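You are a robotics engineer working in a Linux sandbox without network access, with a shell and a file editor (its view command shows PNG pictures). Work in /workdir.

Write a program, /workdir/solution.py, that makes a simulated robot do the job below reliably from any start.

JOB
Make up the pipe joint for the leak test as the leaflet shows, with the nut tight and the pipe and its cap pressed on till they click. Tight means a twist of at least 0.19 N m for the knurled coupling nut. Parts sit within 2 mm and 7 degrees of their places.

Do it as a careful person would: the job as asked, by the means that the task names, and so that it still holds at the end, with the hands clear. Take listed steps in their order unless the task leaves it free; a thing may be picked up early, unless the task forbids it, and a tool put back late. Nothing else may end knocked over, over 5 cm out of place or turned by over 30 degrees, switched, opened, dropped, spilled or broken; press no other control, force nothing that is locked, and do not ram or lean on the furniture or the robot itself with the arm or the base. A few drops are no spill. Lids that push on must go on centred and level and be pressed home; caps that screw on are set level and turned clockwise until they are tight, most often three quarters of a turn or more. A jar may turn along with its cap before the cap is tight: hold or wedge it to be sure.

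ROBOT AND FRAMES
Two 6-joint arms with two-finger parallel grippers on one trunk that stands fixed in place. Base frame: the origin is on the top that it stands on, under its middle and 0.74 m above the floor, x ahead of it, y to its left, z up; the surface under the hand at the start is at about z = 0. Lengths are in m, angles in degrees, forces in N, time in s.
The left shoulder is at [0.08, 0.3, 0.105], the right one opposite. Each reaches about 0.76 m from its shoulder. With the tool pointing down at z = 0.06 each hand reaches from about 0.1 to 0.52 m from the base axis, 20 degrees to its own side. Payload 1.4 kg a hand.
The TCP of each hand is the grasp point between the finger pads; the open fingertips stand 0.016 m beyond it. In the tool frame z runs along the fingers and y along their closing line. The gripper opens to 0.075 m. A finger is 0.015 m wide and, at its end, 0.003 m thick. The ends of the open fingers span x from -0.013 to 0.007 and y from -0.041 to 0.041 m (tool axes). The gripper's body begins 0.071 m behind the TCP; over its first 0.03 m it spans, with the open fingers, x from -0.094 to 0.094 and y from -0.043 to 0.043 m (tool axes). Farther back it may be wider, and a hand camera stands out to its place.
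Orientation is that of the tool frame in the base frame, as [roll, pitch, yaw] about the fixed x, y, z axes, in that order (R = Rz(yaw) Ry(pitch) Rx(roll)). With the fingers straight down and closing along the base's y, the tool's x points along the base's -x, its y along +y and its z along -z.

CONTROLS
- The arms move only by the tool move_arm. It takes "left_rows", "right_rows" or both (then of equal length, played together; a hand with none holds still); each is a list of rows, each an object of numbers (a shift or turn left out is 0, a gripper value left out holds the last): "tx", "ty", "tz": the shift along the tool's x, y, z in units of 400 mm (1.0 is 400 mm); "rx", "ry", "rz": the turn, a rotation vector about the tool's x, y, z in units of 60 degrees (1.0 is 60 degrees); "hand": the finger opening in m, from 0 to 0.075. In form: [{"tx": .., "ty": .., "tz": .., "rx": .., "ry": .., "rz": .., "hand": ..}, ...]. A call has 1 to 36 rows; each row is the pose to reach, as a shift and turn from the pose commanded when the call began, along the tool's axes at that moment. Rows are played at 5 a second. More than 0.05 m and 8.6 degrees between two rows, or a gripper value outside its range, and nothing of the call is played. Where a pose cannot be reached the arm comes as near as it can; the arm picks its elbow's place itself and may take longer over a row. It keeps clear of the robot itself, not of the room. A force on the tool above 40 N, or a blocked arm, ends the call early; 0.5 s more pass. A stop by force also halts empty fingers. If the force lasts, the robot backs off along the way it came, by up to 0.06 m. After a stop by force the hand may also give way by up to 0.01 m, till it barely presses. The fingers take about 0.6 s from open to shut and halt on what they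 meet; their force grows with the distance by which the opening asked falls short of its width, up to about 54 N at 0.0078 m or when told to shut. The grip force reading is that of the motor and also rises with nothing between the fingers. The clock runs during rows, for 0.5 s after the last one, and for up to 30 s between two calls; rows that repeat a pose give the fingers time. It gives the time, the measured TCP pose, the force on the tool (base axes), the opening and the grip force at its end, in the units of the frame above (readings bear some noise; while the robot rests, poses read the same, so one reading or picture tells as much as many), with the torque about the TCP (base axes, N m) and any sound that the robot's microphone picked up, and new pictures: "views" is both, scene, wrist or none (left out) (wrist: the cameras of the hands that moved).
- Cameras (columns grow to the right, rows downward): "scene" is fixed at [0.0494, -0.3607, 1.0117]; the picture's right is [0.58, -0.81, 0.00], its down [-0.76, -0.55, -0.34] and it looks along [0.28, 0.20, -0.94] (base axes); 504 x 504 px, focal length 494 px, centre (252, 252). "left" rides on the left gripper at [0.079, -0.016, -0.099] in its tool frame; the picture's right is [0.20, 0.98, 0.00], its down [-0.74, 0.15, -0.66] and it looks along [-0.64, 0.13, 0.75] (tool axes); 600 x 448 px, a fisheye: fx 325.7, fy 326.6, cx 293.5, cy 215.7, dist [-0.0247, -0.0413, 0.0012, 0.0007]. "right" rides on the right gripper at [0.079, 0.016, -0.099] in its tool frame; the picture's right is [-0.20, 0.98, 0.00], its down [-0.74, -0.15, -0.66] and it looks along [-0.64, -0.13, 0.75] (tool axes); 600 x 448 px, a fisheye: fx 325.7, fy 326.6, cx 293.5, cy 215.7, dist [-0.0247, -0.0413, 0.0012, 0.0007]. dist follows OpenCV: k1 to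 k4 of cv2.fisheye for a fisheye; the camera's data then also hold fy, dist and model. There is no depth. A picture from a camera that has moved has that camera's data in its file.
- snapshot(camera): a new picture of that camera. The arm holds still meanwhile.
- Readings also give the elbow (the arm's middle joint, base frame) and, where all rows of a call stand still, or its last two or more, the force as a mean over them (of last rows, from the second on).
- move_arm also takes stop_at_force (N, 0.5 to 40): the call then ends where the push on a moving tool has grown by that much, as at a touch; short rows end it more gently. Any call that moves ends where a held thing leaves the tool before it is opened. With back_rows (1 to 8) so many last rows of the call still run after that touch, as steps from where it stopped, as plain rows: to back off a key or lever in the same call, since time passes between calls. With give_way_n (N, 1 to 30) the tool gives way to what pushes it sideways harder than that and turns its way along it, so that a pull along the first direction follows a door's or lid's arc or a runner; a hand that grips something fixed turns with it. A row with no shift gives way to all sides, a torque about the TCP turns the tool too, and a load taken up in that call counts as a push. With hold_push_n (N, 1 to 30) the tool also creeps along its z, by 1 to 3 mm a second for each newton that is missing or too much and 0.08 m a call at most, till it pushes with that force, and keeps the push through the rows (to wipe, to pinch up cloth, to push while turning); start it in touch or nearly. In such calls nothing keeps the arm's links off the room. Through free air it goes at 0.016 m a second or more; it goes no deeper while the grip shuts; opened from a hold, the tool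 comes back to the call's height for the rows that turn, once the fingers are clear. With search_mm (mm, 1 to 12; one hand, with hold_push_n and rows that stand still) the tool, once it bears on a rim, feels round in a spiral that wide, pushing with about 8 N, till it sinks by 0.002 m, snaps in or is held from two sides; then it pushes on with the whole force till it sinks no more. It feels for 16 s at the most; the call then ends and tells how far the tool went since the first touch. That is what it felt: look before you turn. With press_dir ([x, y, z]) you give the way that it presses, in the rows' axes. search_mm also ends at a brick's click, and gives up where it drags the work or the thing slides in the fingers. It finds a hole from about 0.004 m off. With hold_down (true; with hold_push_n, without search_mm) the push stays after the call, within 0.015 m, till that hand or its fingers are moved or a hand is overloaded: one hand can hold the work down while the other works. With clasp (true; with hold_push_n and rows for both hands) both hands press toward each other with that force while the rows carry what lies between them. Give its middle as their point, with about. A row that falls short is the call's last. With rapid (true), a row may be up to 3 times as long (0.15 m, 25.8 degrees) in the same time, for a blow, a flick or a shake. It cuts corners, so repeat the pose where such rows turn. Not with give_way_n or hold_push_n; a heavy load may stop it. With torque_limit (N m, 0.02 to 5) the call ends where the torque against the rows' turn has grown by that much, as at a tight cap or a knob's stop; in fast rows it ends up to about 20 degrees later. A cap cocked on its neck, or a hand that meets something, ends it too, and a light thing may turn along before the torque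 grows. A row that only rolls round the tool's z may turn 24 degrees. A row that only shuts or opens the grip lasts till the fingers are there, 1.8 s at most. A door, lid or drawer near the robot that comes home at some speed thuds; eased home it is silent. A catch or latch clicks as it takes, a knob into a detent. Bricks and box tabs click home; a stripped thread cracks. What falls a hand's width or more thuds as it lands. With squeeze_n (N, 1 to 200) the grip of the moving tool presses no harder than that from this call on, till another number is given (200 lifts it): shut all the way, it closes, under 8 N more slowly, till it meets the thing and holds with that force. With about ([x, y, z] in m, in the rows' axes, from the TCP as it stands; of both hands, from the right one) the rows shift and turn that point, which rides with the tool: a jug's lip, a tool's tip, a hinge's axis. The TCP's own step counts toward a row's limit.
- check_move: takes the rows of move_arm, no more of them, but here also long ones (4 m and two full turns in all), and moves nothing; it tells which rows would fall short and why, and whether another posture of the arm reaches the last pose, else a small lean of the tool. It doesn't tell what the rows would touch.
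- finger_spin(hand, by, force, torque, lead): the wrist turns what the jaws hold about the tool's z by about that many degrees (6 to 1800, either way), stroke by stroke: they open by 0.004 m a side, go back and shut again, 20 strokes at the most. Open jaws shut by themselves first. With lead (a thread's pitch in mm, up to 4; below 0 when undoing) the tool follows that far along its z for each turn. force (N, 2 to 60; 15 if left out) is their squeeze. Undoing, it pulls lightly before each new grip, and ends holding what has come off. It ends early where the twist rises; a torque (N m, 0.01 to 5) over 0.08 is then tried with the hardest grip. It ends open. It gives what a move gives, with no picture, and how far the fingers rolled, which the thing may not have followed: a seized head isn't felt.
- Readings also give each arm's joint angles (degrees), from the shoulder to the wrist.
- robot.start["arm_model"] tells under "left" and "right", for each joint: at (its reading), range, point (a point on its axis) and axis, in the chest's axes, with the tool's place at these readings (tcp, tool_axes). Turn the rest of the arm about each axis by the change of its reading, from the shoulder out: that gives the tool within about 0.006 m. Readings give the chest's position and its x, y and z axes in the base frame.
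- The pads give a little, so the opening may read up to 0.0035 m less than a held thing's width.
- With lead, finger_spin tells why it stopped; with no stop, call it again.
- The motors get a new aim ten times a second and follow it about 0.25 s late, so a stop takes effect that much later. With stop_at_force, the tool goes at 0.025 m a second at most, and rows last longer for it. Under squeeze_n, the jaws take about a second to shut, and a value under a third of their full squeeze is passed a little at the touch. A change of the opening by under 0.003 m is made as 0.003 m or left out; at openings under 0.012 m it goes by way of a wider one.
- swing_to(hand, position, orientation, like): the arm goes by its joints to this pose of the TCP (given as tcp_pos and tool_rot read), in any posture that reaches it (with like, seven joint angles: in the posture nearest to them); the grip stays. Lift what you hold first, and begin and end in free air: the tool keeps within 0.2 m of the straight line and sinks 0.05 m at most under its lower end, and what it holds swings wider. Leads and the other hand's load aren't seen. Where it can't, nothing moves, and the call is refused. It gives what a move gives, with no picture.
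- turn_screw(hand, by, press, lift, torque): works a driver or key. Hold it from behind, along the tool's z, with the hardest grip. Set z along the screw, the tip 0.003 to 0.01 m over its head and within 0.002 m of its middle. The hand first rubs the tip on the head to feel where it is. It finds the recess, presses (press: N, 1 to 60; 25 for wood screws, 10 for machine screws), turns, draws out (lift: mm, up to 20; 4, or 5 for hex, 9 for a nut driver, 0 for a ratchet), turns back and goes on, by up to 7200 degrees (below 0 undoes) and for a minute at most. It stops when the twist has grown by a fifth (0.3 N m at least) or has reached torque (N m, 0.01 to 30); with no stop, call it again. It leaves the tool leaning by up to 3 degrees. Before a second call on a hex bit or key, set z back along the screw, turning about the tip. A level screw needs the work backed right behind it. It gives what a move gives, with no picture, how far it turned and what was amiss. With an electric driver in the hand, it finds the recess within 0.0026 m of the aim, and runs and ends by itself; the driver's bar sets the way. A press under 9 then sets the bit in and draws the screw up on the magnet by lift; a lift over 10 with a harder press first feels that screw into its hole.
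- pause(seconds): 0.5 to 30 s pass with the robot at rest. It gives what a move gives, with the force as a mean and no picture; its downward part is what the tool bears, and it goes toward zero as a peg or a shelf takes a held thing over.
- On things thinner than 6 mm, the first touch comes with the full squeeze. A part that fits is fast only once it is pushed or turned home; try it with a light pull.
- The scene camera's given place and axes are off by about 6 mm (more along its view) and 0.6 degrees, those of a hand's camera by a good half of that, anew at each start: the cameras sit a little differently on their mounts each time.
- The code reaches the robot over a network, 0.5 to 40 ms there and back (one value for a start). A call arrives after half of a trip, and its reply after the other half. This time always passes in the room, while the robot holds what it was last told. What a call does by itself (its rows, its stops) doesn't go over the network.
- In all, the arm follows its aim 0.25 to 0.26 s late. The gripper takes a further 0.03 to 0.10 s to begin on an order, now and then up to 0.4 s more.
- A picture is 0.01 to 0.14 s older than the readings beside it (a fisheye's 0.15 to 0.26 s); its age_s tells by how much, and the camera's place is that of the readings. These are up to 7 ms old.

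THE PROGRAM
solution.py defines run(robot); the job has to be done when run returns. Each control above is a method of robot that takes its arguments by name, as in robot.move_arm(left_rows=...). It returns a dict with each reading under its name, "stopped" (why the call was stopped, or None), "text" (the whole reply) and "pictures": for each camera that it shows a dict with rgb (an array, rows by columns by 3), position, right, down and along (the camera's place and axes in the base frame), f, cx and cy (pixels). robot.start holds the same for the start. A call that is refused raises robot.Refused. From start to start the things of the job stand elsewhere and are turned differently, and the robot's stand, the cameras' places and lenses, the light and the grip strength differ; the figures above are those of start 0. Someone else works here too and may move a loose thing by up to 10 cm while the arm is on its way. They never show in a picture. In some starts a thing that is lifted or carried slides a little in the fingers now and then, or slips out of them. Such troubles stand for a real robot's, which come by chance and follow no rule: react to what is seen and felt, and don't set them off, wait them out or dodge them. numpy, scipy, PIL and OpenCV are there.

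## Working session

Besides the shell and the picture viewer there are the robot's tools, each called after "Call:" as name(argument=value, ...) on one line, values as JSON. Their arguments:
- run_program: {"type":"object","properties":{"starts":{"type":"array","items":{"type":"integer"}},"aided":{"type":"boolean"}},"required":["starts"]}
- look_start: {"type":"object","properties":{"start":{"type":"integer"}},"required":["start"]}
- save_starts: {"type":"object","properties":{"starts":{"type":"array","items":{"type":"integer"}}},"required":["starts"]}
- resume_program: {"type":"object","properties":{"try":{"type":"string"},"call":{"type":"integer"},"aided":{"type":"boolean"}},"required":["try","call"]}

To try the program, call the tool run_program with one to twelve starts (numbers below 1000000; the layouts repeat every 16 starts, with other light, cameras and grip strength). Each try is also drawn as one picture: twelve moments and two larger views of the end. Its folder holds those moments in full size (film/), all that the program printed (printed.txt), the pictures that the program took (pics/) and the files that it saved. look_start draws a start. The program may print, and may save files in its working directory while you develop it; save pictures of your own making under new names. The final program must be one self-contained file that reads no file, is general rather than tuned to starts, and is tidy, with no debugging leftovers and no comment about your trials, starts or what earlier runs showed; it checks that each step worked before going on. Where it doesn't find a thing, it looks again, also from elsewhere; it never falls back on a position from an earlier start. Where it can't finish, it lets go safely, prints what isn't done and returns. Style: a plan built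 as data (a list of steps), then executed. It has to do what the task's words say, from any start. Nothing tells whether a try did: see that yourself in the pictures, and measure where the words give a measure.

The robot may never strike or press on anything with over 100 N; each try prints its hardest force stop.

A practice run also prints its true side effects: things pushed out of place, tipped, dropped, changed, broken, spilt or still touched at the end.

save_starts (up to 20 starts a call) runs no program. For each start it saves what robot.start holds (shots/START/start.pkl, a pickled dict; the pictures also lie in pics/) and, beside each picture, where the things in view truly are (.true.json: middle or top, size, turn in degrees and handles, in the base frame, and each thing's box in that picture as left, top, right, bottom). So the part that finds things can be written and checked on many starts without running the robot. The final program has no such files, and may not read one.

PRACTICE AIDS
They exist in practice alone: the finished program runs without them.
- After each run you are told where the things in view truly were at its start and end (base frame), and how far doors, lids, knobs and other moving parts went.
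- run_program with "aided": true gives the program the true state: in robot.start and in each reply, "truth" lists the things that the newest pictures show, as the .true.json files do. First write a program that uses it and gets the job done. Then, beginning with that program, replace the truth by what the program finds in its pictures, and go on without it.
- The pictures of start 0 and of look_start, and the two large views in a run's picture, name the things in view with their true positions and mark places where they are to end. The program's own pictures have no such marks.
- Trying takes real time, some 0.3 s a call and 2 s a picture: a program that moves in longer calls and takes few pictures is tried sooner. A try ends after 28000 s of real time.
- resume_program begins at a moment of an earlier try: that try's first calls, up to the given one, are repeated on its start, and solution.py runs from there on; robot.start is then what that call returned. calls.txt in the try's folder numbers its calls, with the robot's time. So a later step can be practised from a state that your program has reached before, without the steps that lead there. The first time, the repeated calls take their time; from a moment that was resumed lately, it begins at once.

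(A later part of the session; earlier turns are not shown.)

```bash
cd /workdir; cat src/c_vision.py src/d_belief.py
```

```text
# ---------------------------------------------------------------- pictures

class Thing:
    """A shape at a pose: in the base frame, or in the tool frame while it is held.

    It was expected at its first pose, give or take doubt (six standard deviations, in the frame about).
    """

    def __init__(self, kind, pose, doubt=spread(0.001, 0.001, 0.001), held=False, about=None):
        self.kind, self.shape, self.held = kind, SHAPES[kind], held
        self.pose = self.expected = pose
        about = about or Pose(pose.p)
        self.firmness = twice(about.R.T) @ lever(about.p - pose.p) / np.asarray(doubt)[:, None]
        self.match = self.support = 0.0

    def at(self, pose):
        return Thing(self.kind, pose)

    def may_hide(self, other, eye):
        if isinstance(self.shape, (Plate, Fingertips)):
            return False
        middles = [t.pose(t.shape.height / 2 * UP) - eye for t in (self, other)]
        sizes = [np.hypot(t.shape.radius, t.shape.height / 2) / np.linalg.norm(m) for t, m in zip((self, other), middles)]
        return angle_between(*middles) * DEG < np.arcsin(np.minimum(sizes, 1)).sum()

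    def hides(self, points, eye):
        back = self.pose.inv()
        return self.shape.hides(back(points), back(eye))


class View:
    """One picture, its lens and the pose of its camera (x right, y down, z along the view)."""

    def __init__(self, picture):
        self.rgb = np.asarray(picture["rgb"])
        axes = np.array([picture["right"], picture["down"], picture["along"]], float).T
        self.pose = Pose(picture["position"], Rotation.from_matrix(axes).as_matrix())
        self.focal = np.array([picture["f"], picture.get("fy", picture["f"])], float)
        self.centre = np.array([picture["cx"], picture["cy"]], float)
        self.dist = np.array(picture["dist"], float) if picture.get("model") == "fisheye" else None
        self.size = np.array(self.rgb.shape[1::-1])
        v, u = np.indices(self.rgb.shape[:2])
        self.rim = (np.hypot(u - self.centre[0], v - self.centre[1]) > 285).astype(np.uint8)
        self.hand, self.blind = np.zeros_like(self.rim), self.rim
        self.maps, self._gradients = self._channel_maps(), {}

    def _channel_maps(self):
        """The picture, white-balanced and levelled on its bright greys, in each colour channel."""
        rgb = self.rgb.astype(np.float32)
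        sample = rgb[::4, ::4].reshape(-1, 3)
        sample = sample[sample.max(1) < 250]
        level = sample.mean(1)
        white = np.median(sample[level >= np.percentile(level, 65)], 0)
        self.colour = (rgb / white * (white.mean() / max(white.mean(), 150.0))).astype(np.float32)
        return np.stack([self.colour ** g @ w for w, g in zip(CHANNELS, GAMMAS)], -1)

    def _bend(self, theta):
        t2, k = theta * theta, self.dist
        return 1 + t2 * (k[0] + t2 * (k[1] + t2 * (k[2] + t2 * k[3])))

    def pixels(self, local):
        if self.dist is None:
            return local[..., :2] / np.maximum(local[..., 2:], 1e-6) * self.focal + self.centre
        r = np.maximum(np.hypot(local[..., 0], local[..., 1]), 1e-12)
        theta = np.minimum(np.arctan2(r, local[..., 2]), 1.4)
        return local[..., :2] * (theta * self._bend(theta) / r)[..., None] * self.focal + self.centre

    def project(self, points):
        return self.pixels((np.asarray(points, float) - self.pose.p) @ self.pose.R)

    def rays(self, uv):
        m = (np.asarray(uv, float) - self.centre) / self.focal
        if self.dist is None:
            return unit(np.concatenate([m, np.ones_like(m[..., :1])], -1)) @ self.pose.R.T
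        d = np.maximum(np.linalg.norm(m, axis=-1, keepdims=True), 1e-12)
        theta = d
        for _ in range(10):
            theta = np.minimum(d / self._bend(theta), 1.4)
        return np.concatenate([m * np.sin(theta) / d, np.cos(theta)], -1) @ self.pose.R.T

    def on_level(self, uv, z):
        rays = self.rays(uv)
        return self.pose.p + rays * (z - self.pose.p[2]) / np.minimum(rays[..., 2:], -1e-3)

    def blind_to_hand(self, opening, mount):
        """Marks the pixels that the gripper covers."""
        self.hand = np.zeros_like(self.rim)
        for side in (-1, 1):
            for hull in FINGER_HULLS:
                corners = (hull + [0, opening / 2, 0]) * [1, side, 1]
                pixels = np.round(self.pixels(mount.inv()(corners))).astype(np.int32)
                cv2.fillConvexPoly(self.hand, cv2.convexHull(pixels), 1)
        self.hand[int(self.centre[1]) + 120:] = 1
        self.hand = cv2.dilate(self.hand, np.ones((13, 13), np.uint8))
        self.blind = self.rim | self.hand

    def shows(self, uv, margin=3):
        inside = ((uv >= margin) & (uv <= self.size - 1 - margin)).all(-1)
        at = np.clip(np.round(uv), 0, self.size - 1).astype(int)
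        return inside & (self.blind[at[..., 1], at[..., 0]] == 0)

    def read(self, uv, channel):
        """Interpolated values at uv (points, samples, 2), each point in its own channel."""
        x = np.clip(uv[..., 0], 0, self.size[0] - 1.001)
        y = np.clip(uv[..., 1], 0, self.size[1] - 1.001)
        i, j = x.astype(int), y.astype(int)
        x, y, c, m = x - i, y - j, channel[:, None], self.maps
        return (m[j, i, c] * (1 - x) + m[j, i + 1, c] * x) * (1 - y) + (m[j + 1, i, c] * (1 - x) + m[j + 1, i + 1, c] * x) * y

    def tone(self, pose, radius, height):
        """The brightness of the darker part of a circle about a pose's axis."""
        uv = self.project(pose(circle(radius, height, 48)))
        uv = np.round(uv[self.shows(uv)]).astype(int)
        return float(np.percentile(self.colour[uv[:, 1], uv[:, 0]].mean(1), 30)) if len(uv) else 1.0

    def outline(self, thing, others=(), spacing_px=3.0):
        """The edges of a thing that the camera can see, their pixels and their inward normals."""
        eye = self.pose.p
        spacing = spacing_px * np.linalg.norm(thing.pose.p - eye) / self.focal[0]
        edges = thing.shape.edges(thing.pose.inv()(eye), spacing).placed(thing.pose)
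        uv = self.project(edges.point)
        keep = self.shows(uv)
        edges, uv = edges[keep], uv[keep]
        along = unit(self.project(edges.point + 1e-4 * edges.along) - uv)
        normal = np.c_[-along[:, 1], along[:, 0]]
        normal *= np.sign(((self.project(edges.point + 1e-4 * edges.inward) - uv) * normal).sum(1))[:, None]
        keep = np.ones(len(uv), bool)
        for other in others:
            if other is not thing and len(uv) and other.may_hide(thing, eye):
                keep &= ~other.hides(edges.point + 0.3 * MM * unit(eye - edges.point), eye)
        return edges[keep], uv[keep], normal[keep]

    def slopes(self, edges, uv, normal, reach):
        """How steeply each point's channel rises along its normal, pooled with its neighbours on the curve."""
        offsets = np.arange(-reach - 2, reach + 2.01, 0.5)
        line = uv[:, None] + offsets[:, None] * normal[:, None]
        side = np.c_[-normal[:, 1], normal[:, 0]][:, None]
        values = sum(self.read(line + k * side, edges.channel) for k in (-1, 0, 1)) / 3
        slope = 2 * ndimage.gaussian_filter1d(values, 1.6, axis=1, order=1, mode="nearest")
        gamma = GAMMAS[edges.channel]
        light = self.read(line[:, ::2], np.full(len(uv), LIGHT)).mean(1) ** (1 / GAMMAS[LIGHT])
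        slope *= self.shows(line, 1) / (gamma * np.maximum(light, 0.15) ** (gamma - 1))[:, None]
        joined = ((np.diff(edges.curve) == 0) & (np.linalg.norm(np.diff(uv, axis=0), axis=1) < 15))[:, None]
        pooled, count = slope.copy(), np.ones((len(uv), 1))
        pooled[1:] += 0.6 * joined * slope[:-1]
        pooled[:-1] += 0.6 * joined * slope[1:]
        count[1:] += 0.6 * joined
        count[:-1] += 0.6 * joined
        return offsets[3:-3], (pooled / count)[:, 3:-3]

    def find_edges(self, edges, uv, normal, reach):
        """For each point, how far along its normal the real edge lies, and how well that shows (0 to 1)."""
        offsets, slope = self.slopes(edges, uv, normal, reach)
        left, mid, right = slope[:, :-2], slope[:, 1:-1], slope[:, 2:]
        peaks = np.where((mid >= left) & (mid > right) & (mid > 0), mid, 0)
        best = np.argmax(peaks * np.exp(-0.5 * (offsets[1:-1] / (0.7 * reach)) ** 2), 1)
        rows = np.arange(len(uv))
        a, b, c = left[rows, best], mid[rows, best], right[rows, best]
        shift = offsets[1:-1][best] + 0.25 * np.clip((a - c) / np.minimum(a - 2 * b + c, -1e-9), -1, 1)
        return shift, np.clip((peaks[rows, best] - 0.003) / 0.02, 0, 1)

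    def shift_rates(self, points, normal):
        """Pixels along the normal for each metre that a point moves along x, y and z."""
        uv = self.project(points)
        return np.stack([((self.project(points + 1e-5 * e) - uv) * normal).sum(1) / 1e-5 for e in np.eye(3)], 1)

    def sight(self, thing, others, reach, held=False):
        """Measures a thing against its edges: (pose in the camera's frame, firmness, firmness times the shift seen).

        Sets the thing's match (the share of its visible outline that lies on an edge) and support (in points).
        """
        self.blind = self.rim if held else self.rim | self.hand
        edges, uv, normal = self.outline(thing, others)
        thing.match = thing.support = 0.0
        if len(uv) < 10:
            return None
        shift, weight = self.find_edges(edges, uv, normal, reach)
        rates = self.shift_rates(edges.point, normal)
        J = np.c_[rates @ self.pose.R, np.cross(edges.point - thing.pose.p, rates) @ self.pose.R]
        curves, index = np.unique(edges.curve, return_inverse=True)
        member = np.eye(len(curves))[index]
        scale = np.linalg.norm(rates, axis=1) @ member / member.sum(0)
        bias = np.hypot(0.2, scale * np.where(curves >= PLATE_CURVES, 0.35 * MM, 0.1 * MM))
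        J = np.c_[J, member]
        loose = reach / scale.mean() * np.r_[np.ones(3), np.full(3, 1 / max(thing.shape.radius, thing.shape.height))]
        prior = np.diag(np.r_[loose, bias] ** -2.0)
        step = np.zeros(J.shape[1])
        for _ in range(4):
            w = weight / (1 + ((shift - J @ step) / (reach / 3)) ** 2) / (0.35 * reach) ** 2
            H, g = J.T @ (J * w[:, None]), J.T @ (w * shift)
            step = np.linalg.solve(H + prior, g)
        thing.support = float((np.minimum(2 * weight, 1) * (np.abs(shift) < 1.2)).sum())
        thing.match = thing.support / len(uv)
        gain = np.linalg.solve((H + prior)[6:, 6:], np.c_[H[6:, :6], g[6:]])
        values, vectors = np.linalg.eigh(H[:6, :6] - H[:6, 6:] @ gain[:, :6])
        root = np.sqrt(np.maximum(values, 1e-6))
        target = vectors.T @ (g[:6] - H[:6, 6:] @ gain[:, 6]) / root * (values > 1e-3)
        return self.pose.inv() @ thing.pose, root[:, None] * vectors.T, target

    def gradients(self, blur):
        """Each channel's slope along the columns and rows, blurred and taken against the light there."""
        if blur not in self._gradients:
            maps = cv2.GaussianBlur(self.maps, (0, 0), blur)
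            light = np.maximum(maps[..., LIGHT:LIGHT + 1], 1e-6) ** (1 / GAMMAS[LIGHT])
            level = GAMMAS * np.maximum(light, 0.15) ** (GAMMAS - 1) / (blur * (1 - (self.rim | self.hand))[..., None] + 1e-9)
            self._gradients[blur] = [np.gradient(maps, axis=axis) / level for axis in (1, 0)]
        return self._gradients[blur]

    def scan(self, kind, middle, radius, height, yaws=(0,), blur=1.5, others=(), count=4):
        """The upright poses within radius of middle whose outlines follow the picture's edges best."""
        self.blind = self.rim | self.hand
        along_u, along_v = self.gradients(blur)
        cell, found = 0.04, []
        cells = cell * np.arange(-np.ceil(radius / cell - 0.5), np.ceil(radius / cell - 0.5) + 0.5)
        for x, y in ((x, y) for x in cells for y in cells if np.hypot(x, y) < radius + 0.7 * cell):
            place = np.array([middle[0] + x, middle[1] + y, height])
            distance = np.linalg.norm(place - self.pose.p)
            if distance > SIGHT or not self.shows(self.project(place), -40):
                continue
            steps = np.linspace(-cell / 2, cell / 2, int(cell * self.focal[0] / distance / blur) + 2)
            shifts = np.stack(np.meshgrid(steps, steps), -1).reshape(-1, 2)
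            for yaw in yaws:
                pose = Pose(place, turn(yaw * UP))
                edges, uv, normal = self.outline(Thing(kind, pose), others, 2 + 2 * blur)
                if len(uv) < 8:
                    continue
                rates = np.stack([(self.project(edges.point + MM * e) - uv) / MM for e in np.eye(3)[:2]])
                at = np.clip(np.round(uv + np.tensordot(shifts, rates, 1)), 0, self.size - 1).astype(int)
                where = at[..., 1], at[..., 0], edges.channel
                slope = along_u[where] * normal[:, 0] + along_v[where] * normal[:, 1]
                score = np.clip(slope / CONTRAST[edges.channel], -0.5, 1).sum(1) / (len(uv) + 12)
                found.append((score.max(), pose.shifted(np.r_[shifts[score.argmax()], 0])))
        best = []
        for _, pose in sorted(found, key=lambda f: -f[0]):
            if len(best) < count and all(np.linalg.norm(pose.minus(b) * [1, 1, 1, 0, 0, 0.03]) > 0.008 for b in best):
                best.append(pose)
        return best

    def dark_plate(self, plate, middle, radius):
        """The pose near middle at which a plate best covers what is dark, with light table around it."""
        self.blind = self.rim | self.hand
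        cell = 0.005
        steps = cell * np.arange(-round(radius / cell), round(radius / cell) + 1)
        ground = np.stack(np.meshgrid(steps + middle[0], steps + middle[1], plate.height), -1)[:, :, 0]
        uv = self.project(ground)
        at = np.clip(np.round(uv), 0, self.size - 1).astype(int)
        light = cv2.blur(self.colour.mean(2), (3, 3))[at[..., 1], at[..., 0]]
        shown = self.shows(uv) & (np.linalg.norm(ground - self.pose.p, axis=-1) < SIGHT)
        dark = shown * np.clip((0.78 - light / np.percentile(np.r_[light[shown], 1], 70)) / 0.08, -1, 1)
        patch = np.stack(np.meshgrid(*[cell * np.arange(-32, 33)] * 2), -1)
        scores = []
        for R in (turn(yaw * DEG * UP) for yaw in range(0, 180, 4)):
            outside = (np.abs(patch @ R[:2, :2]) - plate.half).max(-1)
            kernel = (outside < 0) - 2.0 * ((outside > 0) & (outside < 0.025))
            score = cv2.filter2D(dark, -1, kernel, borderType=cv2.BORDER_CONSTANT)
            scores.append((score.max(), Pose(ground.reshape(-1, 3)[score.argmax()] * [1, 1, 0], R)))
        return max(scores, key=lambda entry: entry[0])[1]

    def refine(self, thing, reaches, others=()):
        """Draws one thing onto the edges with the camera held fixed."""
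        for reach in reaches:
            sighting = self.sight(thing, others, reach, thing.held)
            if sighting is None:
                return
            A = np.vstack([sighting[1] @ twice(self.pose.R.T), thing.firmness])
            b = np.r_[sighting[2], thing.firmness @ thing.expected.minus(thing.pose)]
            thing.pose = thing.pose.moved(np.linalg.lstsq(A, b, rcond=None)[0])


# ---------------------------------------------------------------- where the hand and the things truly are

JOINTS = [0, 1, 3, 4, 5, 6]
# What lies between the readings and the truth: each joint's offset, its sag under gravity (per N m)
# and its play; the base's shift and lean; the camera's shift and turn on its mount.
ERROR_MEAN = np.r_[np.zeros(6), np.array([0, 0.1, 0.07, 0.4, 0.2, 0]) * DEG,
                   np.array([-0.15, -0.06, -0.06, -0.08, -0.08, -0.08]) * DEG,
                   np.array([0, 0, -5]) * MM, np.array([0, -0.8, 0]) * DEG, np.zeros(6)]
ERROR_DOUBT = np.r_[np.array([0.001, 1.2, 1.2, 4, 3, 4]) * DEG, np.array([0.001, 0.1, 0.1, 0.4, 0.3, 0.001]) * DEG,
                    np.full(6, 0.12 * DEG), spread(0.001, 5, 0.5), spread(3, 3, 0.35, 0.35)]
ERRORS = len(ERROR_MEAN)
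SLACK = spread(0.5, 0.5, 0.15, 0.15)


class Chain:
    """The arm's six joints as its model gives them."""

    def __init__(self, model, chest):
        self.at, self.range = (np.radians(model[key])[JOINTS] for key in ("at", "range"))
        self.points = np.array(model["point"])[JOINTS] + chest
        self.axes = unit(np.array(model["axis"])[JOINTS])
        self.tool = Pose(np.array(model["tcp"]) + chest, Rotation.from_matrix(np.array(model["tool_axes"]).T).as_matrix())

    def frames(self, q):
        """A point on each joint's axis, the axes, and the tool."""
        link, points, axes = Pose(), [], []
        for point, axis, angle in zip(self.points, self.axes, q - self.at):
            points.append(link(point))
            axes.append(link.R @ axis)
            link = link @ hinge(point, axis * angle)
        return np.array(points), np.array(axes), link @ self.tool

    def solve(self, goal, q, margin=2 * DEG):
        """Joint angles near q that put the tool at goal, and by how much (m) they miss; the turn gives way first."""
        weight = np.r_[1, 1, 1, 0.02, 0.02, 0.02]
        low, high = self.range[:, 0] + margin, self.range[:, 1] - margin
        for _ in range(30):
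            points, axes, tool = self.frames(q)
            miss = goal.minus(tool)
            rates, free = joint_rates(points, axes, tool.p) * weight[:, None], np.ones(6, bool)
            for _ in range(2):
                used = rates * free
                step = np.linalg.solve(used.T @ used + 1e-6 * np.eye(6), used.T @ (weight * miss))
                free &= ~((q <= low) & (step < 0) | (q >= high) & (step > 0))
            before, q = q, np.clip(q + step / max(1, np.abs(step).max() / 0.3), low, high)
            if np.abs(q - before).max() < 2e-5:
                break
        return q, float(np.linalg.norm(miss * [1, 1, 1, 0.15, 0.15, 0.15]))


def joint_rates(points, axes, at):
    return np.hstack([np.cross(axes, at - points), axes]).T


class Posture:
    """The arm at joint angles q, with the tool as it is read and the side of its play that each joint leans on."""

    def __init__(self, chain, q, lean, tool=None):
        self.q, self.lean = q, lean
        self.points, self.axes, modelled = chain.frames(q)
        self.tool = tool or modelled
        p = self.points
        centres = np.array([p[0], (p[1] + p[2]) / 2, (p[2] + p[3]) / 2, p[4], p[5], modelled([-0.04, 0, -0.09])])
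        weights = -9.81 * np.array([0, 1.5, 1.0, 0.45, 0.4, 0.6])[:, None] * UP
        gravity = [np.cross(centres[i:] - p[i], weights[i:]).sum(0) @ self.axes[i] for i in range(6)]
        self.bends = np.hstack([np.eye(6), np.diag(gravity), np.diag(lean)])

    def error(self, errors):
        """Takes the tool as it is read to where it truly is."""
        total = Pose(errors[18:21], turn(errors[21:24]))
        for point, axis, angle in zip(self.points, self.axes, self.bends @ errors[:18]):
            total = total @ hinge(point, axis * angle)
        return total


class Shot:
    """What one picture told: for each thing, its pose in the camera's frame and how firmly that is known."""

    def __init__(self, posture, slack_doubt):
        self.posture, self.slack_doubt = posture, slack_doubt
        self.slack = np.zeros(6)
        self.sightings = {}


class Belief:
    """A least-squares fit of the arm's errors and the things' poses to all pictures so far."""

    def __init__(self, mount):
        self.given_mount = mount
        self.errors = ERROR_MEAN.copy()
        self.shots, self.things = [], []
        self.covariance, self.slot = np.diag(ERROR_DOUBT ** 2), {}

    @property
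    def mount(self):
        return self.given_mount.moved(self.errors[24:])

    def tool_of(self, shot):
        return (shot.posture.error(self.errors) @ shot.posture.tool).moved(shot.slack)

    def doubt(self, thing):
        i = self.slot.get(thing)
        return np.full(6, np.inf) if i is None else np.sqrt(np.diag(self.covariance)[i:i + 6])

    def _terms(self, shot, robust):
        """The shot's rows of the fit: the columns they use, their rates (slack last) and their misses."""
        tool, posture = self.tool_of(shot), shot.posture
        camera = tool @ self.mount
        rates = np.zeros((6, ERRORS + 6))
        rates[:, :18] = joint_rates(posture.points, posture.axes, posture.tool(self.mount.p)) @ posture.bends
        rates[:, 18:24] = lever(camera.p)
        rates[:, 24:ERRORS] = twice(tool.R)
        rates[:, ERRORS:] = lever(camera.p - tool.p)
        in_hand = np.zeros_like(rates)
        in_hand[:, 24:ERRORS] = np.eye(6)
        things = [thing for thing in shot.sightings if thing in self.slot]
        A, b = np.zeros((6 * len(things) + 6, ERRORS + 6 * len(things) + 6)), []
        for k, thing in enumerate(things):
            seen, firmness, target = shot.sightings[thing]
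            eye, eye_rates = (self.mount, in_hand) if thing.held else (camera, rates)
            miss = target - firmness @ (eye.inv() @ thing.pose).minus(seen)
            weight = (1 + miss @ miss / 16) ** -0.5 if robust else 1
            own = weight * firmness @ twice(eye.R.T)
            through_eye = -own @ lever(thing.pose.p - eye.p) @ eye_rates
            rows = slice(6 * k, 6 * k + 6)
            A[rows, :ERRORS], A[rows, -6:] = through_eye[:, :ERRORS], through_eye[:, ERRORS:]
            A[rows, ERRORS + 6 * k:ERRORS + 6 * k + 6] = own
            b.append(weight * miss)
        A[-6:, -6:] = np.diag(1 / shot.slack_doubt)
        columns = np.concatenate([np.arange(ERRORS)] + [self.slot[thing] + np.arange(6) for thing in things])
        return columns, A, np.concatenate(b + [-shot.slack / shot.slack_doubt])

    def _add(self, H, g, shot, robust):
        """Adds the shot to the normal equations with its slack eliminated; returns how to get that back."""
        columns, A, b = self._terms(shot, robust)
        N, n = A.T @ A, A.T @ b
        gain = np.linalg.solve(N[-6:, -6:], np.c_[N[-6:, :-6], n[-6:]])
        H[np.ix_(columns, columns)] += N[:-6, :-6] - N[:-6, -6:] @ gain[:, :-1]
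        g[columns] += n[:-6] - N[:-6, -6:] @ gain[:, -1]
        return lambda step: gain[:, -1] - gain[:, :-1] @ step[columns]

    def _past(self):
        self.slot = {thing: ERRORS + 6 * k for k, thing in enumerate(self.things)}
        size = ERRORS + 6 * len(self.things)
        H, g = np.zeros((size, size)), np.zeros(size)
        H[:ERRORS, :ERRORS] = np.diag(ERROR_DOUBT ** -2.0)
        g[:ERRORS] = (ERROR_MEAN - self.errors) / ERROR_DOUBT ** 2
        for thing, i in self.slot.items():
            block = thing.firmness.T @ thing.firmness
            H[i:i + 6, i:i + 6] = block
            g[i:i + 6] = block @ thing.expected.minus(thing.pose)
        return H, g, [(shot, self._add(H, g, shot, True)) for shot in self.shots]

    def _step(self, step):
        self.errors = self.errors + step[:ERRORS]
        for thing, i in self.slot.items():
            thing.pose = thing.pose.moved(step[i:i + 6])

    def settle(self, rounds=1):
        for _ in range(rounds):
            H, g, slacks = self._past()
            self.covariance = np.linalg.inv(H)
            step = self.covariance @ g
            self._step(step)
            for shot, slack_step in slacks:
                shot.slack = shot.slack + slack_step(step)

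    def in_view(self, shot, view, things):
        """Sets the view's camera, and returns a stand-in for each thing at its place in the base frame."""
        tool = self.tool_of(shot)
        view.pose = tool @ self.mount
        return {thing: thing.at(tool @ thing.pose if thing.held else thing.pose) for thing in things}

    def fit(self, shot, view, things, reaches, hiding=()):
        """Draws the things' outlines onto the picture's edges, seeking these over ever fewer pixels."""
        if shot in self.shots:
            self.shots.remove(shot)
        self.things += [thing for thing in things if thing not in self.things]
        past, pull, _ = self._past()
        for reach in reaches:
            placed = self.in_view(shot, view, list(things) + list(hiding))
            shot.sightings = {}
            for thing in things:
                narrow = thing.held and thing.kind != "fingertips"
                sighting = view.sight(placed[thing], placed.values(), min(reach, 3) if narrow else reach, thing.held)
                thing.match, thing.support = placed[thing].match, placed[thing].support
                if sighting and (reach > 3 or thing.match > 0.3):
                    shot.sightings[thing] = sighting
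            H, g = past.copy(), pull.copy()
            slack_step = self._add(H, g, shot, False)
            step = np.linalg.solve(H, g)
            pull = pull - past @ step
            self._step(step)
            shot.slack = shot.slack + slack_step(step)
        self.shots.append(shot)
        self.settle()
        self.in_view(shot, view, ())

    def forget(self, thing):
        if thing in self.things:
            self.things.remove(thing)
            self.settle()
```

```bash
cd /workdir; cat src/e_hand.py src/f_scene.py
```

```text
# ---------------------------------------------------------------- moving the hand

WIDE = 0.075
ROW_SHIFT, ROW_TURN = 0.4, 60 * DEG
# How far each joint trails its command against friction.
FRICTION = np.array([0.25, 0.3, 0.4, 0.4, 0.35, 0.3]) * DEG
MOST_LAG = spread(1.5, 1.5, 0.6, 0.6)
STIFFNESS = np.array([80.0, 80, 80, 10, 10, 10])


class Trouble(Exception):
    """A step that did not work."""


def facing(heading, tilt):
    """The tool's turn with the fingers down, leaning outward by tilt along a heading (degrees)."""
    return turn(heading * DEG * UP) @ turn([0, -tilt * DEG, 0]) @ np.diag([-1.0, 1, -1])


def between(a, b, step, turn_step=6 * DEG):
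    """Poses in even steps from a (left out) to b."""
    change = b.minus(a)
    count = int(max(1, np.ceil(np.linalg.norm(change[:3]) / step), np.ceil(np.linalg.norm(change[3:]) / turn_step)))
    return [a.moved(change * k / count) for k in range(1, count + 1)]


class Hand:
    """The right hand, moved in true base coordinates."""

    def __init__(self, robot):
        self.robot = robot
        self.chain = Chain(robot.start["arm_model"]["right"], np.array(robot.start["chest position"]))
        self.q, self.lean, self.lag, self.sounds = None, np.zeros(6), np.zeros(6), ""
        self.note(robot.start)
        self.command = self.read
        self.belief = Belief(self.read.inv() @ View(robot.start["pictures"]["right"]).pose)

    def note(self, reply):
        q = np.radians(reply["right_joint angles"])[JOINTS]
        if self.q is not None:
            self.lean = np.clip(self.lean + (q - self.q) / (0.25 * DEG), -1, 1)
        self.q = q
        self.read = Pose(reply["right_tcp_pos"], Rotation.from_euler("xyz", reply["right_tool_rot"], degrees=True).as_matrix())
        self.force, self.torque = np.array(reply["right_ft_force"]), np.array(reply["right_ft_torque"])
        self.opening, self.text = reply["right_opening"], reply.get("text", "")
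        self.stopped = reply.get("stopped") or "out of reach" in self.text
        self.sounds += " ".join(line for line in self.text.splitlines() if line.startswith("heard"))
        self.picture = reply.get("pictures", {}).get("right")

    def call(self, control, **arguments):
        self.note(getattr(self.robot, control)(**arguments))

    def error(self, posture):
        """Takes a read pose to the true one; near the last picture, also by what only that picture showed."""
        error = posture.error(self.belief.errors)
        if not self.belief.shots:
            return error
        last = self.belief.shots[-1]
        nearness = np.exp(-np.sum((posture.tool.minus(last.posture.tool) / np.repeat([0.08, 0.35], 3)) ** 2))
        return (error @ posture.tool).moved(nearness * last.slack) @ posture.tool.inv()

    @property
    def tool(self):
        return self.error(Posture(self.chain, self.q, self.lean, self.read)) @ self.read

    def reading_at(self, goal, q=None, margin=2 * DEG):
        """What the pose will read with the tool truly at goal, the joint angles there, and how far they miss."""
        q = self.q if q is None else q
        read, miss = goal, 0.0
        for _ in range(3):
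            read = self.error(Posture(self.chain, q, self.lean, read)).inv() @ goal
            q, miss = self.chain.solve(read, q, margin)
        return read, q, miss

    def heading_of(self, place):
        return float(np.degrees(np.arctan2(*(place - self.chain.points[0])[1::-1])))

    def play(self, poses, opening=None, **options):
        """Commands a run of read poses, one to a row."""
        for first in range(0, len(poses), 36):
            rows, batch = [], poses[first:first + 36]
            for pose in batch:
                local = self.command.inv() @ pose
                values = np.r_[local.p / ROW_SHIFT, rotvec(local.R) / ROW_TURN]
                rows.append(dict(zip(("tx", "ty", "tz", "rx", "ry", "rz"), values.tolist())))
                if opening is not None:
                    rows[-1]["hand"] = float(np.clip(opening, 0, WIDE))
            self.call("move_arm", right_rows=rows, **options)
            self.command = self.read if self.stopped else batch[-1]
            if self.stopped:
                break

    def path(self, goals, step, force=0.0):
        """Read poses along straight lines through true poses, each as near as the joints allow."""
        poses, q, corner = [], self.q, self.command
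        for goal in goals:
            line = between(corner, self.loaded(self.reading_at(goal, q)[0], force), step)
            corner = line[-1]
            for pose in line:
                q, miss = self.chain.solve(pose, q)
                poses.append(pose if miss < 0.1 * MM else self.chain.frames(q)[2])
        return poses, q

    def move(self, *goals, step=0.035, rest=1, **options):
        """Goes in straight lines through true poses, and rests for so many rows at the last."""
        poses, _ = self.path(goals, step)
        self.play(poses + poses[-1:] * rest, **options)

    def ease(self, *goals, step=0.003, shake=3.0, steady=(0, 0, 0.01), free=True, force=0.0, **options):
        """Like move, but shakes the joints out of their friction on the way, about a steady point of the tool."""
        poses, q = self.path(goals, step, force)
        points, axes, tool = self.chain.frames(q)
        patterns = FRICTION * (1 - 2 * np.indices([2] * 6).reshape(6, -1).T)[:32]
        quietest = patterns[np.linalg.norm(patterns @ joint_rates(points, axes, tool(steady))[:3].T, axis=1).argmin()]
        twitch = shake * joint_rates(points, axes, tool.p) @ quietest
        sizes = np.r_[np.ones(len(poses)), 1, 0.8, 0.65, 0.5, 0.35, 0.2, 0, 0]
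        sizes[-2::-2] *= -1
        poses += poses[-1:] * 8
        self.play([pose.moved(twitch * size - self.lag * (force == 0)) for pose, size in zip(poses, sizes)], **options)
        if free and not self.stopped:
            self.lag += 0.4 * (np.clip(self.read.minus(self.command), -MOST_LAG, MOST_LAG) - self.lag)

    def shift(self, shift, **options):
        self.move(self.tool.shifted(shift), **options)

    def loaded(self, rest, force):
        """The command under which the tool stays at the read pose rest and bears down with that force."""
        q, _ = self.chain.solve(rest, self.q, 0)
        points, axes, tool = self.chain.frames(q)
        return self.chain.frames(q - force * joint_rates(points, axes, tool.p)[2] / STIFFNESS)[2] if force else rest

    def grip(self, opening, rows=4, **options):
        self.play([self.command] * rows, opening, **options)

    def shot(self):
        """A picture from where the hand rests, and a Shot to hold what it shows."""
        picture = self.picture or self.robot.snapshot(camera="right")["pictures"]["right"]
        self.picture = None
        view = View(picture)
        shot = Shot(Posture(self.chain, self.q, self.lean, view.pose @ self.belief.given_mount.inv()), SLACK)
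        view.blind_to_hand(self.opening, self.belief.mount)
        self.belief.in_view(shot, view, ())
        return shot, view


# ---------------------------------------------------------------- finding the things

REACHES = (12, 8, 5, 3, 2, 2)
BOARD_TOP = 0.008
RING_SEATS = np.array([[x, y, 0] for x in (-40, 40) for y in (-45, 45)]) * MM
LEAST_MATCH = {"stand": 0.55, "thrust ring": 0.45}


class Scene:
    """The things by name, kept in step with the pictures."""

    def __init__(self, hand):
        self.hand, self.belief = hand, hand.belief
        self.things = {}
        self.fingertips = Thing("fingertips", Pose(), held=True)
        self.shot = self.view = None

    def __getitem__(self, name):
        return self.things[name]

    def __contains__(self, name):
        return name in self.things

    def put(self, name, thing):
        self.drop(name)
        self.things[name] = thing
        return thing

    def drop(self, name):
        """Forgets where a thing is; what earlier pictures of it tell about the arm is kept."""
        thing = self.things.pop(name, None)
        if thing in self.belief.things and sum(thing in shot.sightings for shot in self.belief.shots) < 2:
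            self.belief.things.remove(thing)

    def loosen(self, names, doubt):
        for name in names:
            if name in self and not self[name].held:
                self.put(name, Thing(self[name].kind, self[name].pose, doubt))

    def pose_of(self, name):
        thing = self.things[name]
        return self.hand.tool @ thing.pose if thing.held else thing.pose

    def look(self):
        self.shot, self.view = self.hand.shot()
        self.refit()

    def refit(self, reaches=REACHES):
        things = list(self.things.values()) + [self.fingertips] * (self.hand.opening > WIDE - MM)
        self.belief.fit(self.shot, self.view, things, reaches)

    def sees(self, name):
        """Whether the last picture shows the thing where it is thought to be."""
        return name in self and shows_well(self[name])

    def posts(self, but=None):
        """What stands about, as rows of x, y, radius and top."""
        rows = []
        for name, thing in self.things.items():
            place = thing.pose.p
            if name == but or thing.held:
                continue
            if name == "stand":
                rows += [(*place[:2], FITTING.radius, FITTING.height), (*place[:2], 0.08, thing.shape.plate.height)]
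            elif name == "ring board":
                rows += [(*seat[:2], 0.0155, 0.024) for seat in thing.pose(RING_SEATS)
                         if but not in self or np.linalg.norm((seat - self[but].pose.p)[:2]) > 0.012]
            elif isinstance(thing.shape, Turned):
                rows.append((*place[:2], thing.shape.radius, place[2] + thing.shape.height))
        return np.array(rows).reshape(-1, 4)

    def stand_ins(self, but=None):
        placed = self.belief.in_view(self.shot, self.view, self.things.values())
        return [placed[thing] for name, thing in self.things.items() if name != but]

    def candidates(self, name, kind, middle, radius, height, doubt):
        """Fits of a shape near middle in the last picture, the best first."""
        others, rough = self.stand_ins(but=name), kind in ("stand", "fitting")
        yaws = np.arange(0, 90, 6) * DEG if kind == "stand" else (0,)
        fits = [Thing(kind, pose, doubt)
                for pose in self.view.scan(kind, middle, radius, height, yaws, 4 if rough else 1.5, others)]
        for fit in fits:
            self.view.refine(fit, (14, 10, 7, 5, 3, 2, 2) if rough else (5, 3, 2, 2), others)
        return sorted(fits, key=lambda fit: -fit.support * fit.match / (fit.support + 15))

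    def adopt(self, name, fit, height, doubt):
        """Takes a fit in the last picture for the thing, which stands upright at about that height."""
        upright = Pose(np.r_[fit.pose.p[:2], height], aligning(fit.pose.axis, UP) @ fit.pose.R)
        thing = self.put(name, Thing(fit.kind, upright, doubt))
        self.belief.things.append(thing)
        self.shot.sightings[thing] = self.view.sight(fit, self.stand_ins(but=name), 2)
        self.belief.settle(3)
        self.refit((4, 3, 2, 2))

    def ahead(self):
        """The middle of the stretch of table that the last picture shows."""
        return self.view.on_level(self.view.centre - [0, 50], 0.0)

    def find(self, name):
        """Seeks a thing all over the last picture."""
        self.drop(name)
        if name == "stand":
            self._find_stand()
        elif name.endswith("board"):
            self._find_board(name)
        else:
            self._find_part(name)
        return name in self

    def _find_stand(self):
        for fitting in self.candidates("stand", "fitting", self.ahead(), 0.2, 0, spread(30, 20, 5))[:2]:
            fits = self.candidates("stand", "stand", fitting.pose.p, 0.01, fitting.pose.p[2], spread(30, 20, 5, 10))
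            if fits and shows_well(fits[0], 60):
                return self.adopt("stand", fits[0], 0.0, spread(100, 0.3, 0.1, 20))

    def _find_board(self, name):
        fit = Thing("board", self.view.dark_plate(SHAPES["board"], self.ahead(), 0.25), spread(30, 10, 2, 10))
        self.view.refine(fit, (14, 10, 7, 5, 3, 2, 2), self.stand_ins())
        taken = any(np.linalg.norm(thing.pose.p - fit.pose.p) < 0.13 for thing in self.things.values()
                    if thing.kind in ("board", "stand"))
        if fit.match > 0.8 and fit.support > 50 and not taken:
            self.adopt(name, fit, 0.0, spread(100, 0.3, 0.1, 20))

    def _find_part(self, name):
        others = [thing for thing in self.things.values() if thing.kind != "board" and not thing.held]
        for fit in self.candidates(name, name, self.ahead(), 0.2, 0.012, spread(20, 6, 0.5)):
            taken = any(np.linalg.norm((other.pose.p - fit.pose.p)[:2]) < fit.shape.radius + 0.008 for other in others)
            pale = name == "thrust ring" and self.view.tone(fit.pose, 0.0168, 0.006) > 0.38 * self.view.tone(fit.pose, 0.035, 0)
            if shows_well(fit, 25) and -0.01 < fit.pose.p[2] < 0.032 and not taken and not pale:
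                return self.adopt(name, fit, 0.012, spread(100, 6, 0.3))


def shows_well(thing, support=15):
    return thing.match > LEAST_MATCH.get(thing.kind, 0.65) and thing.support > support
```

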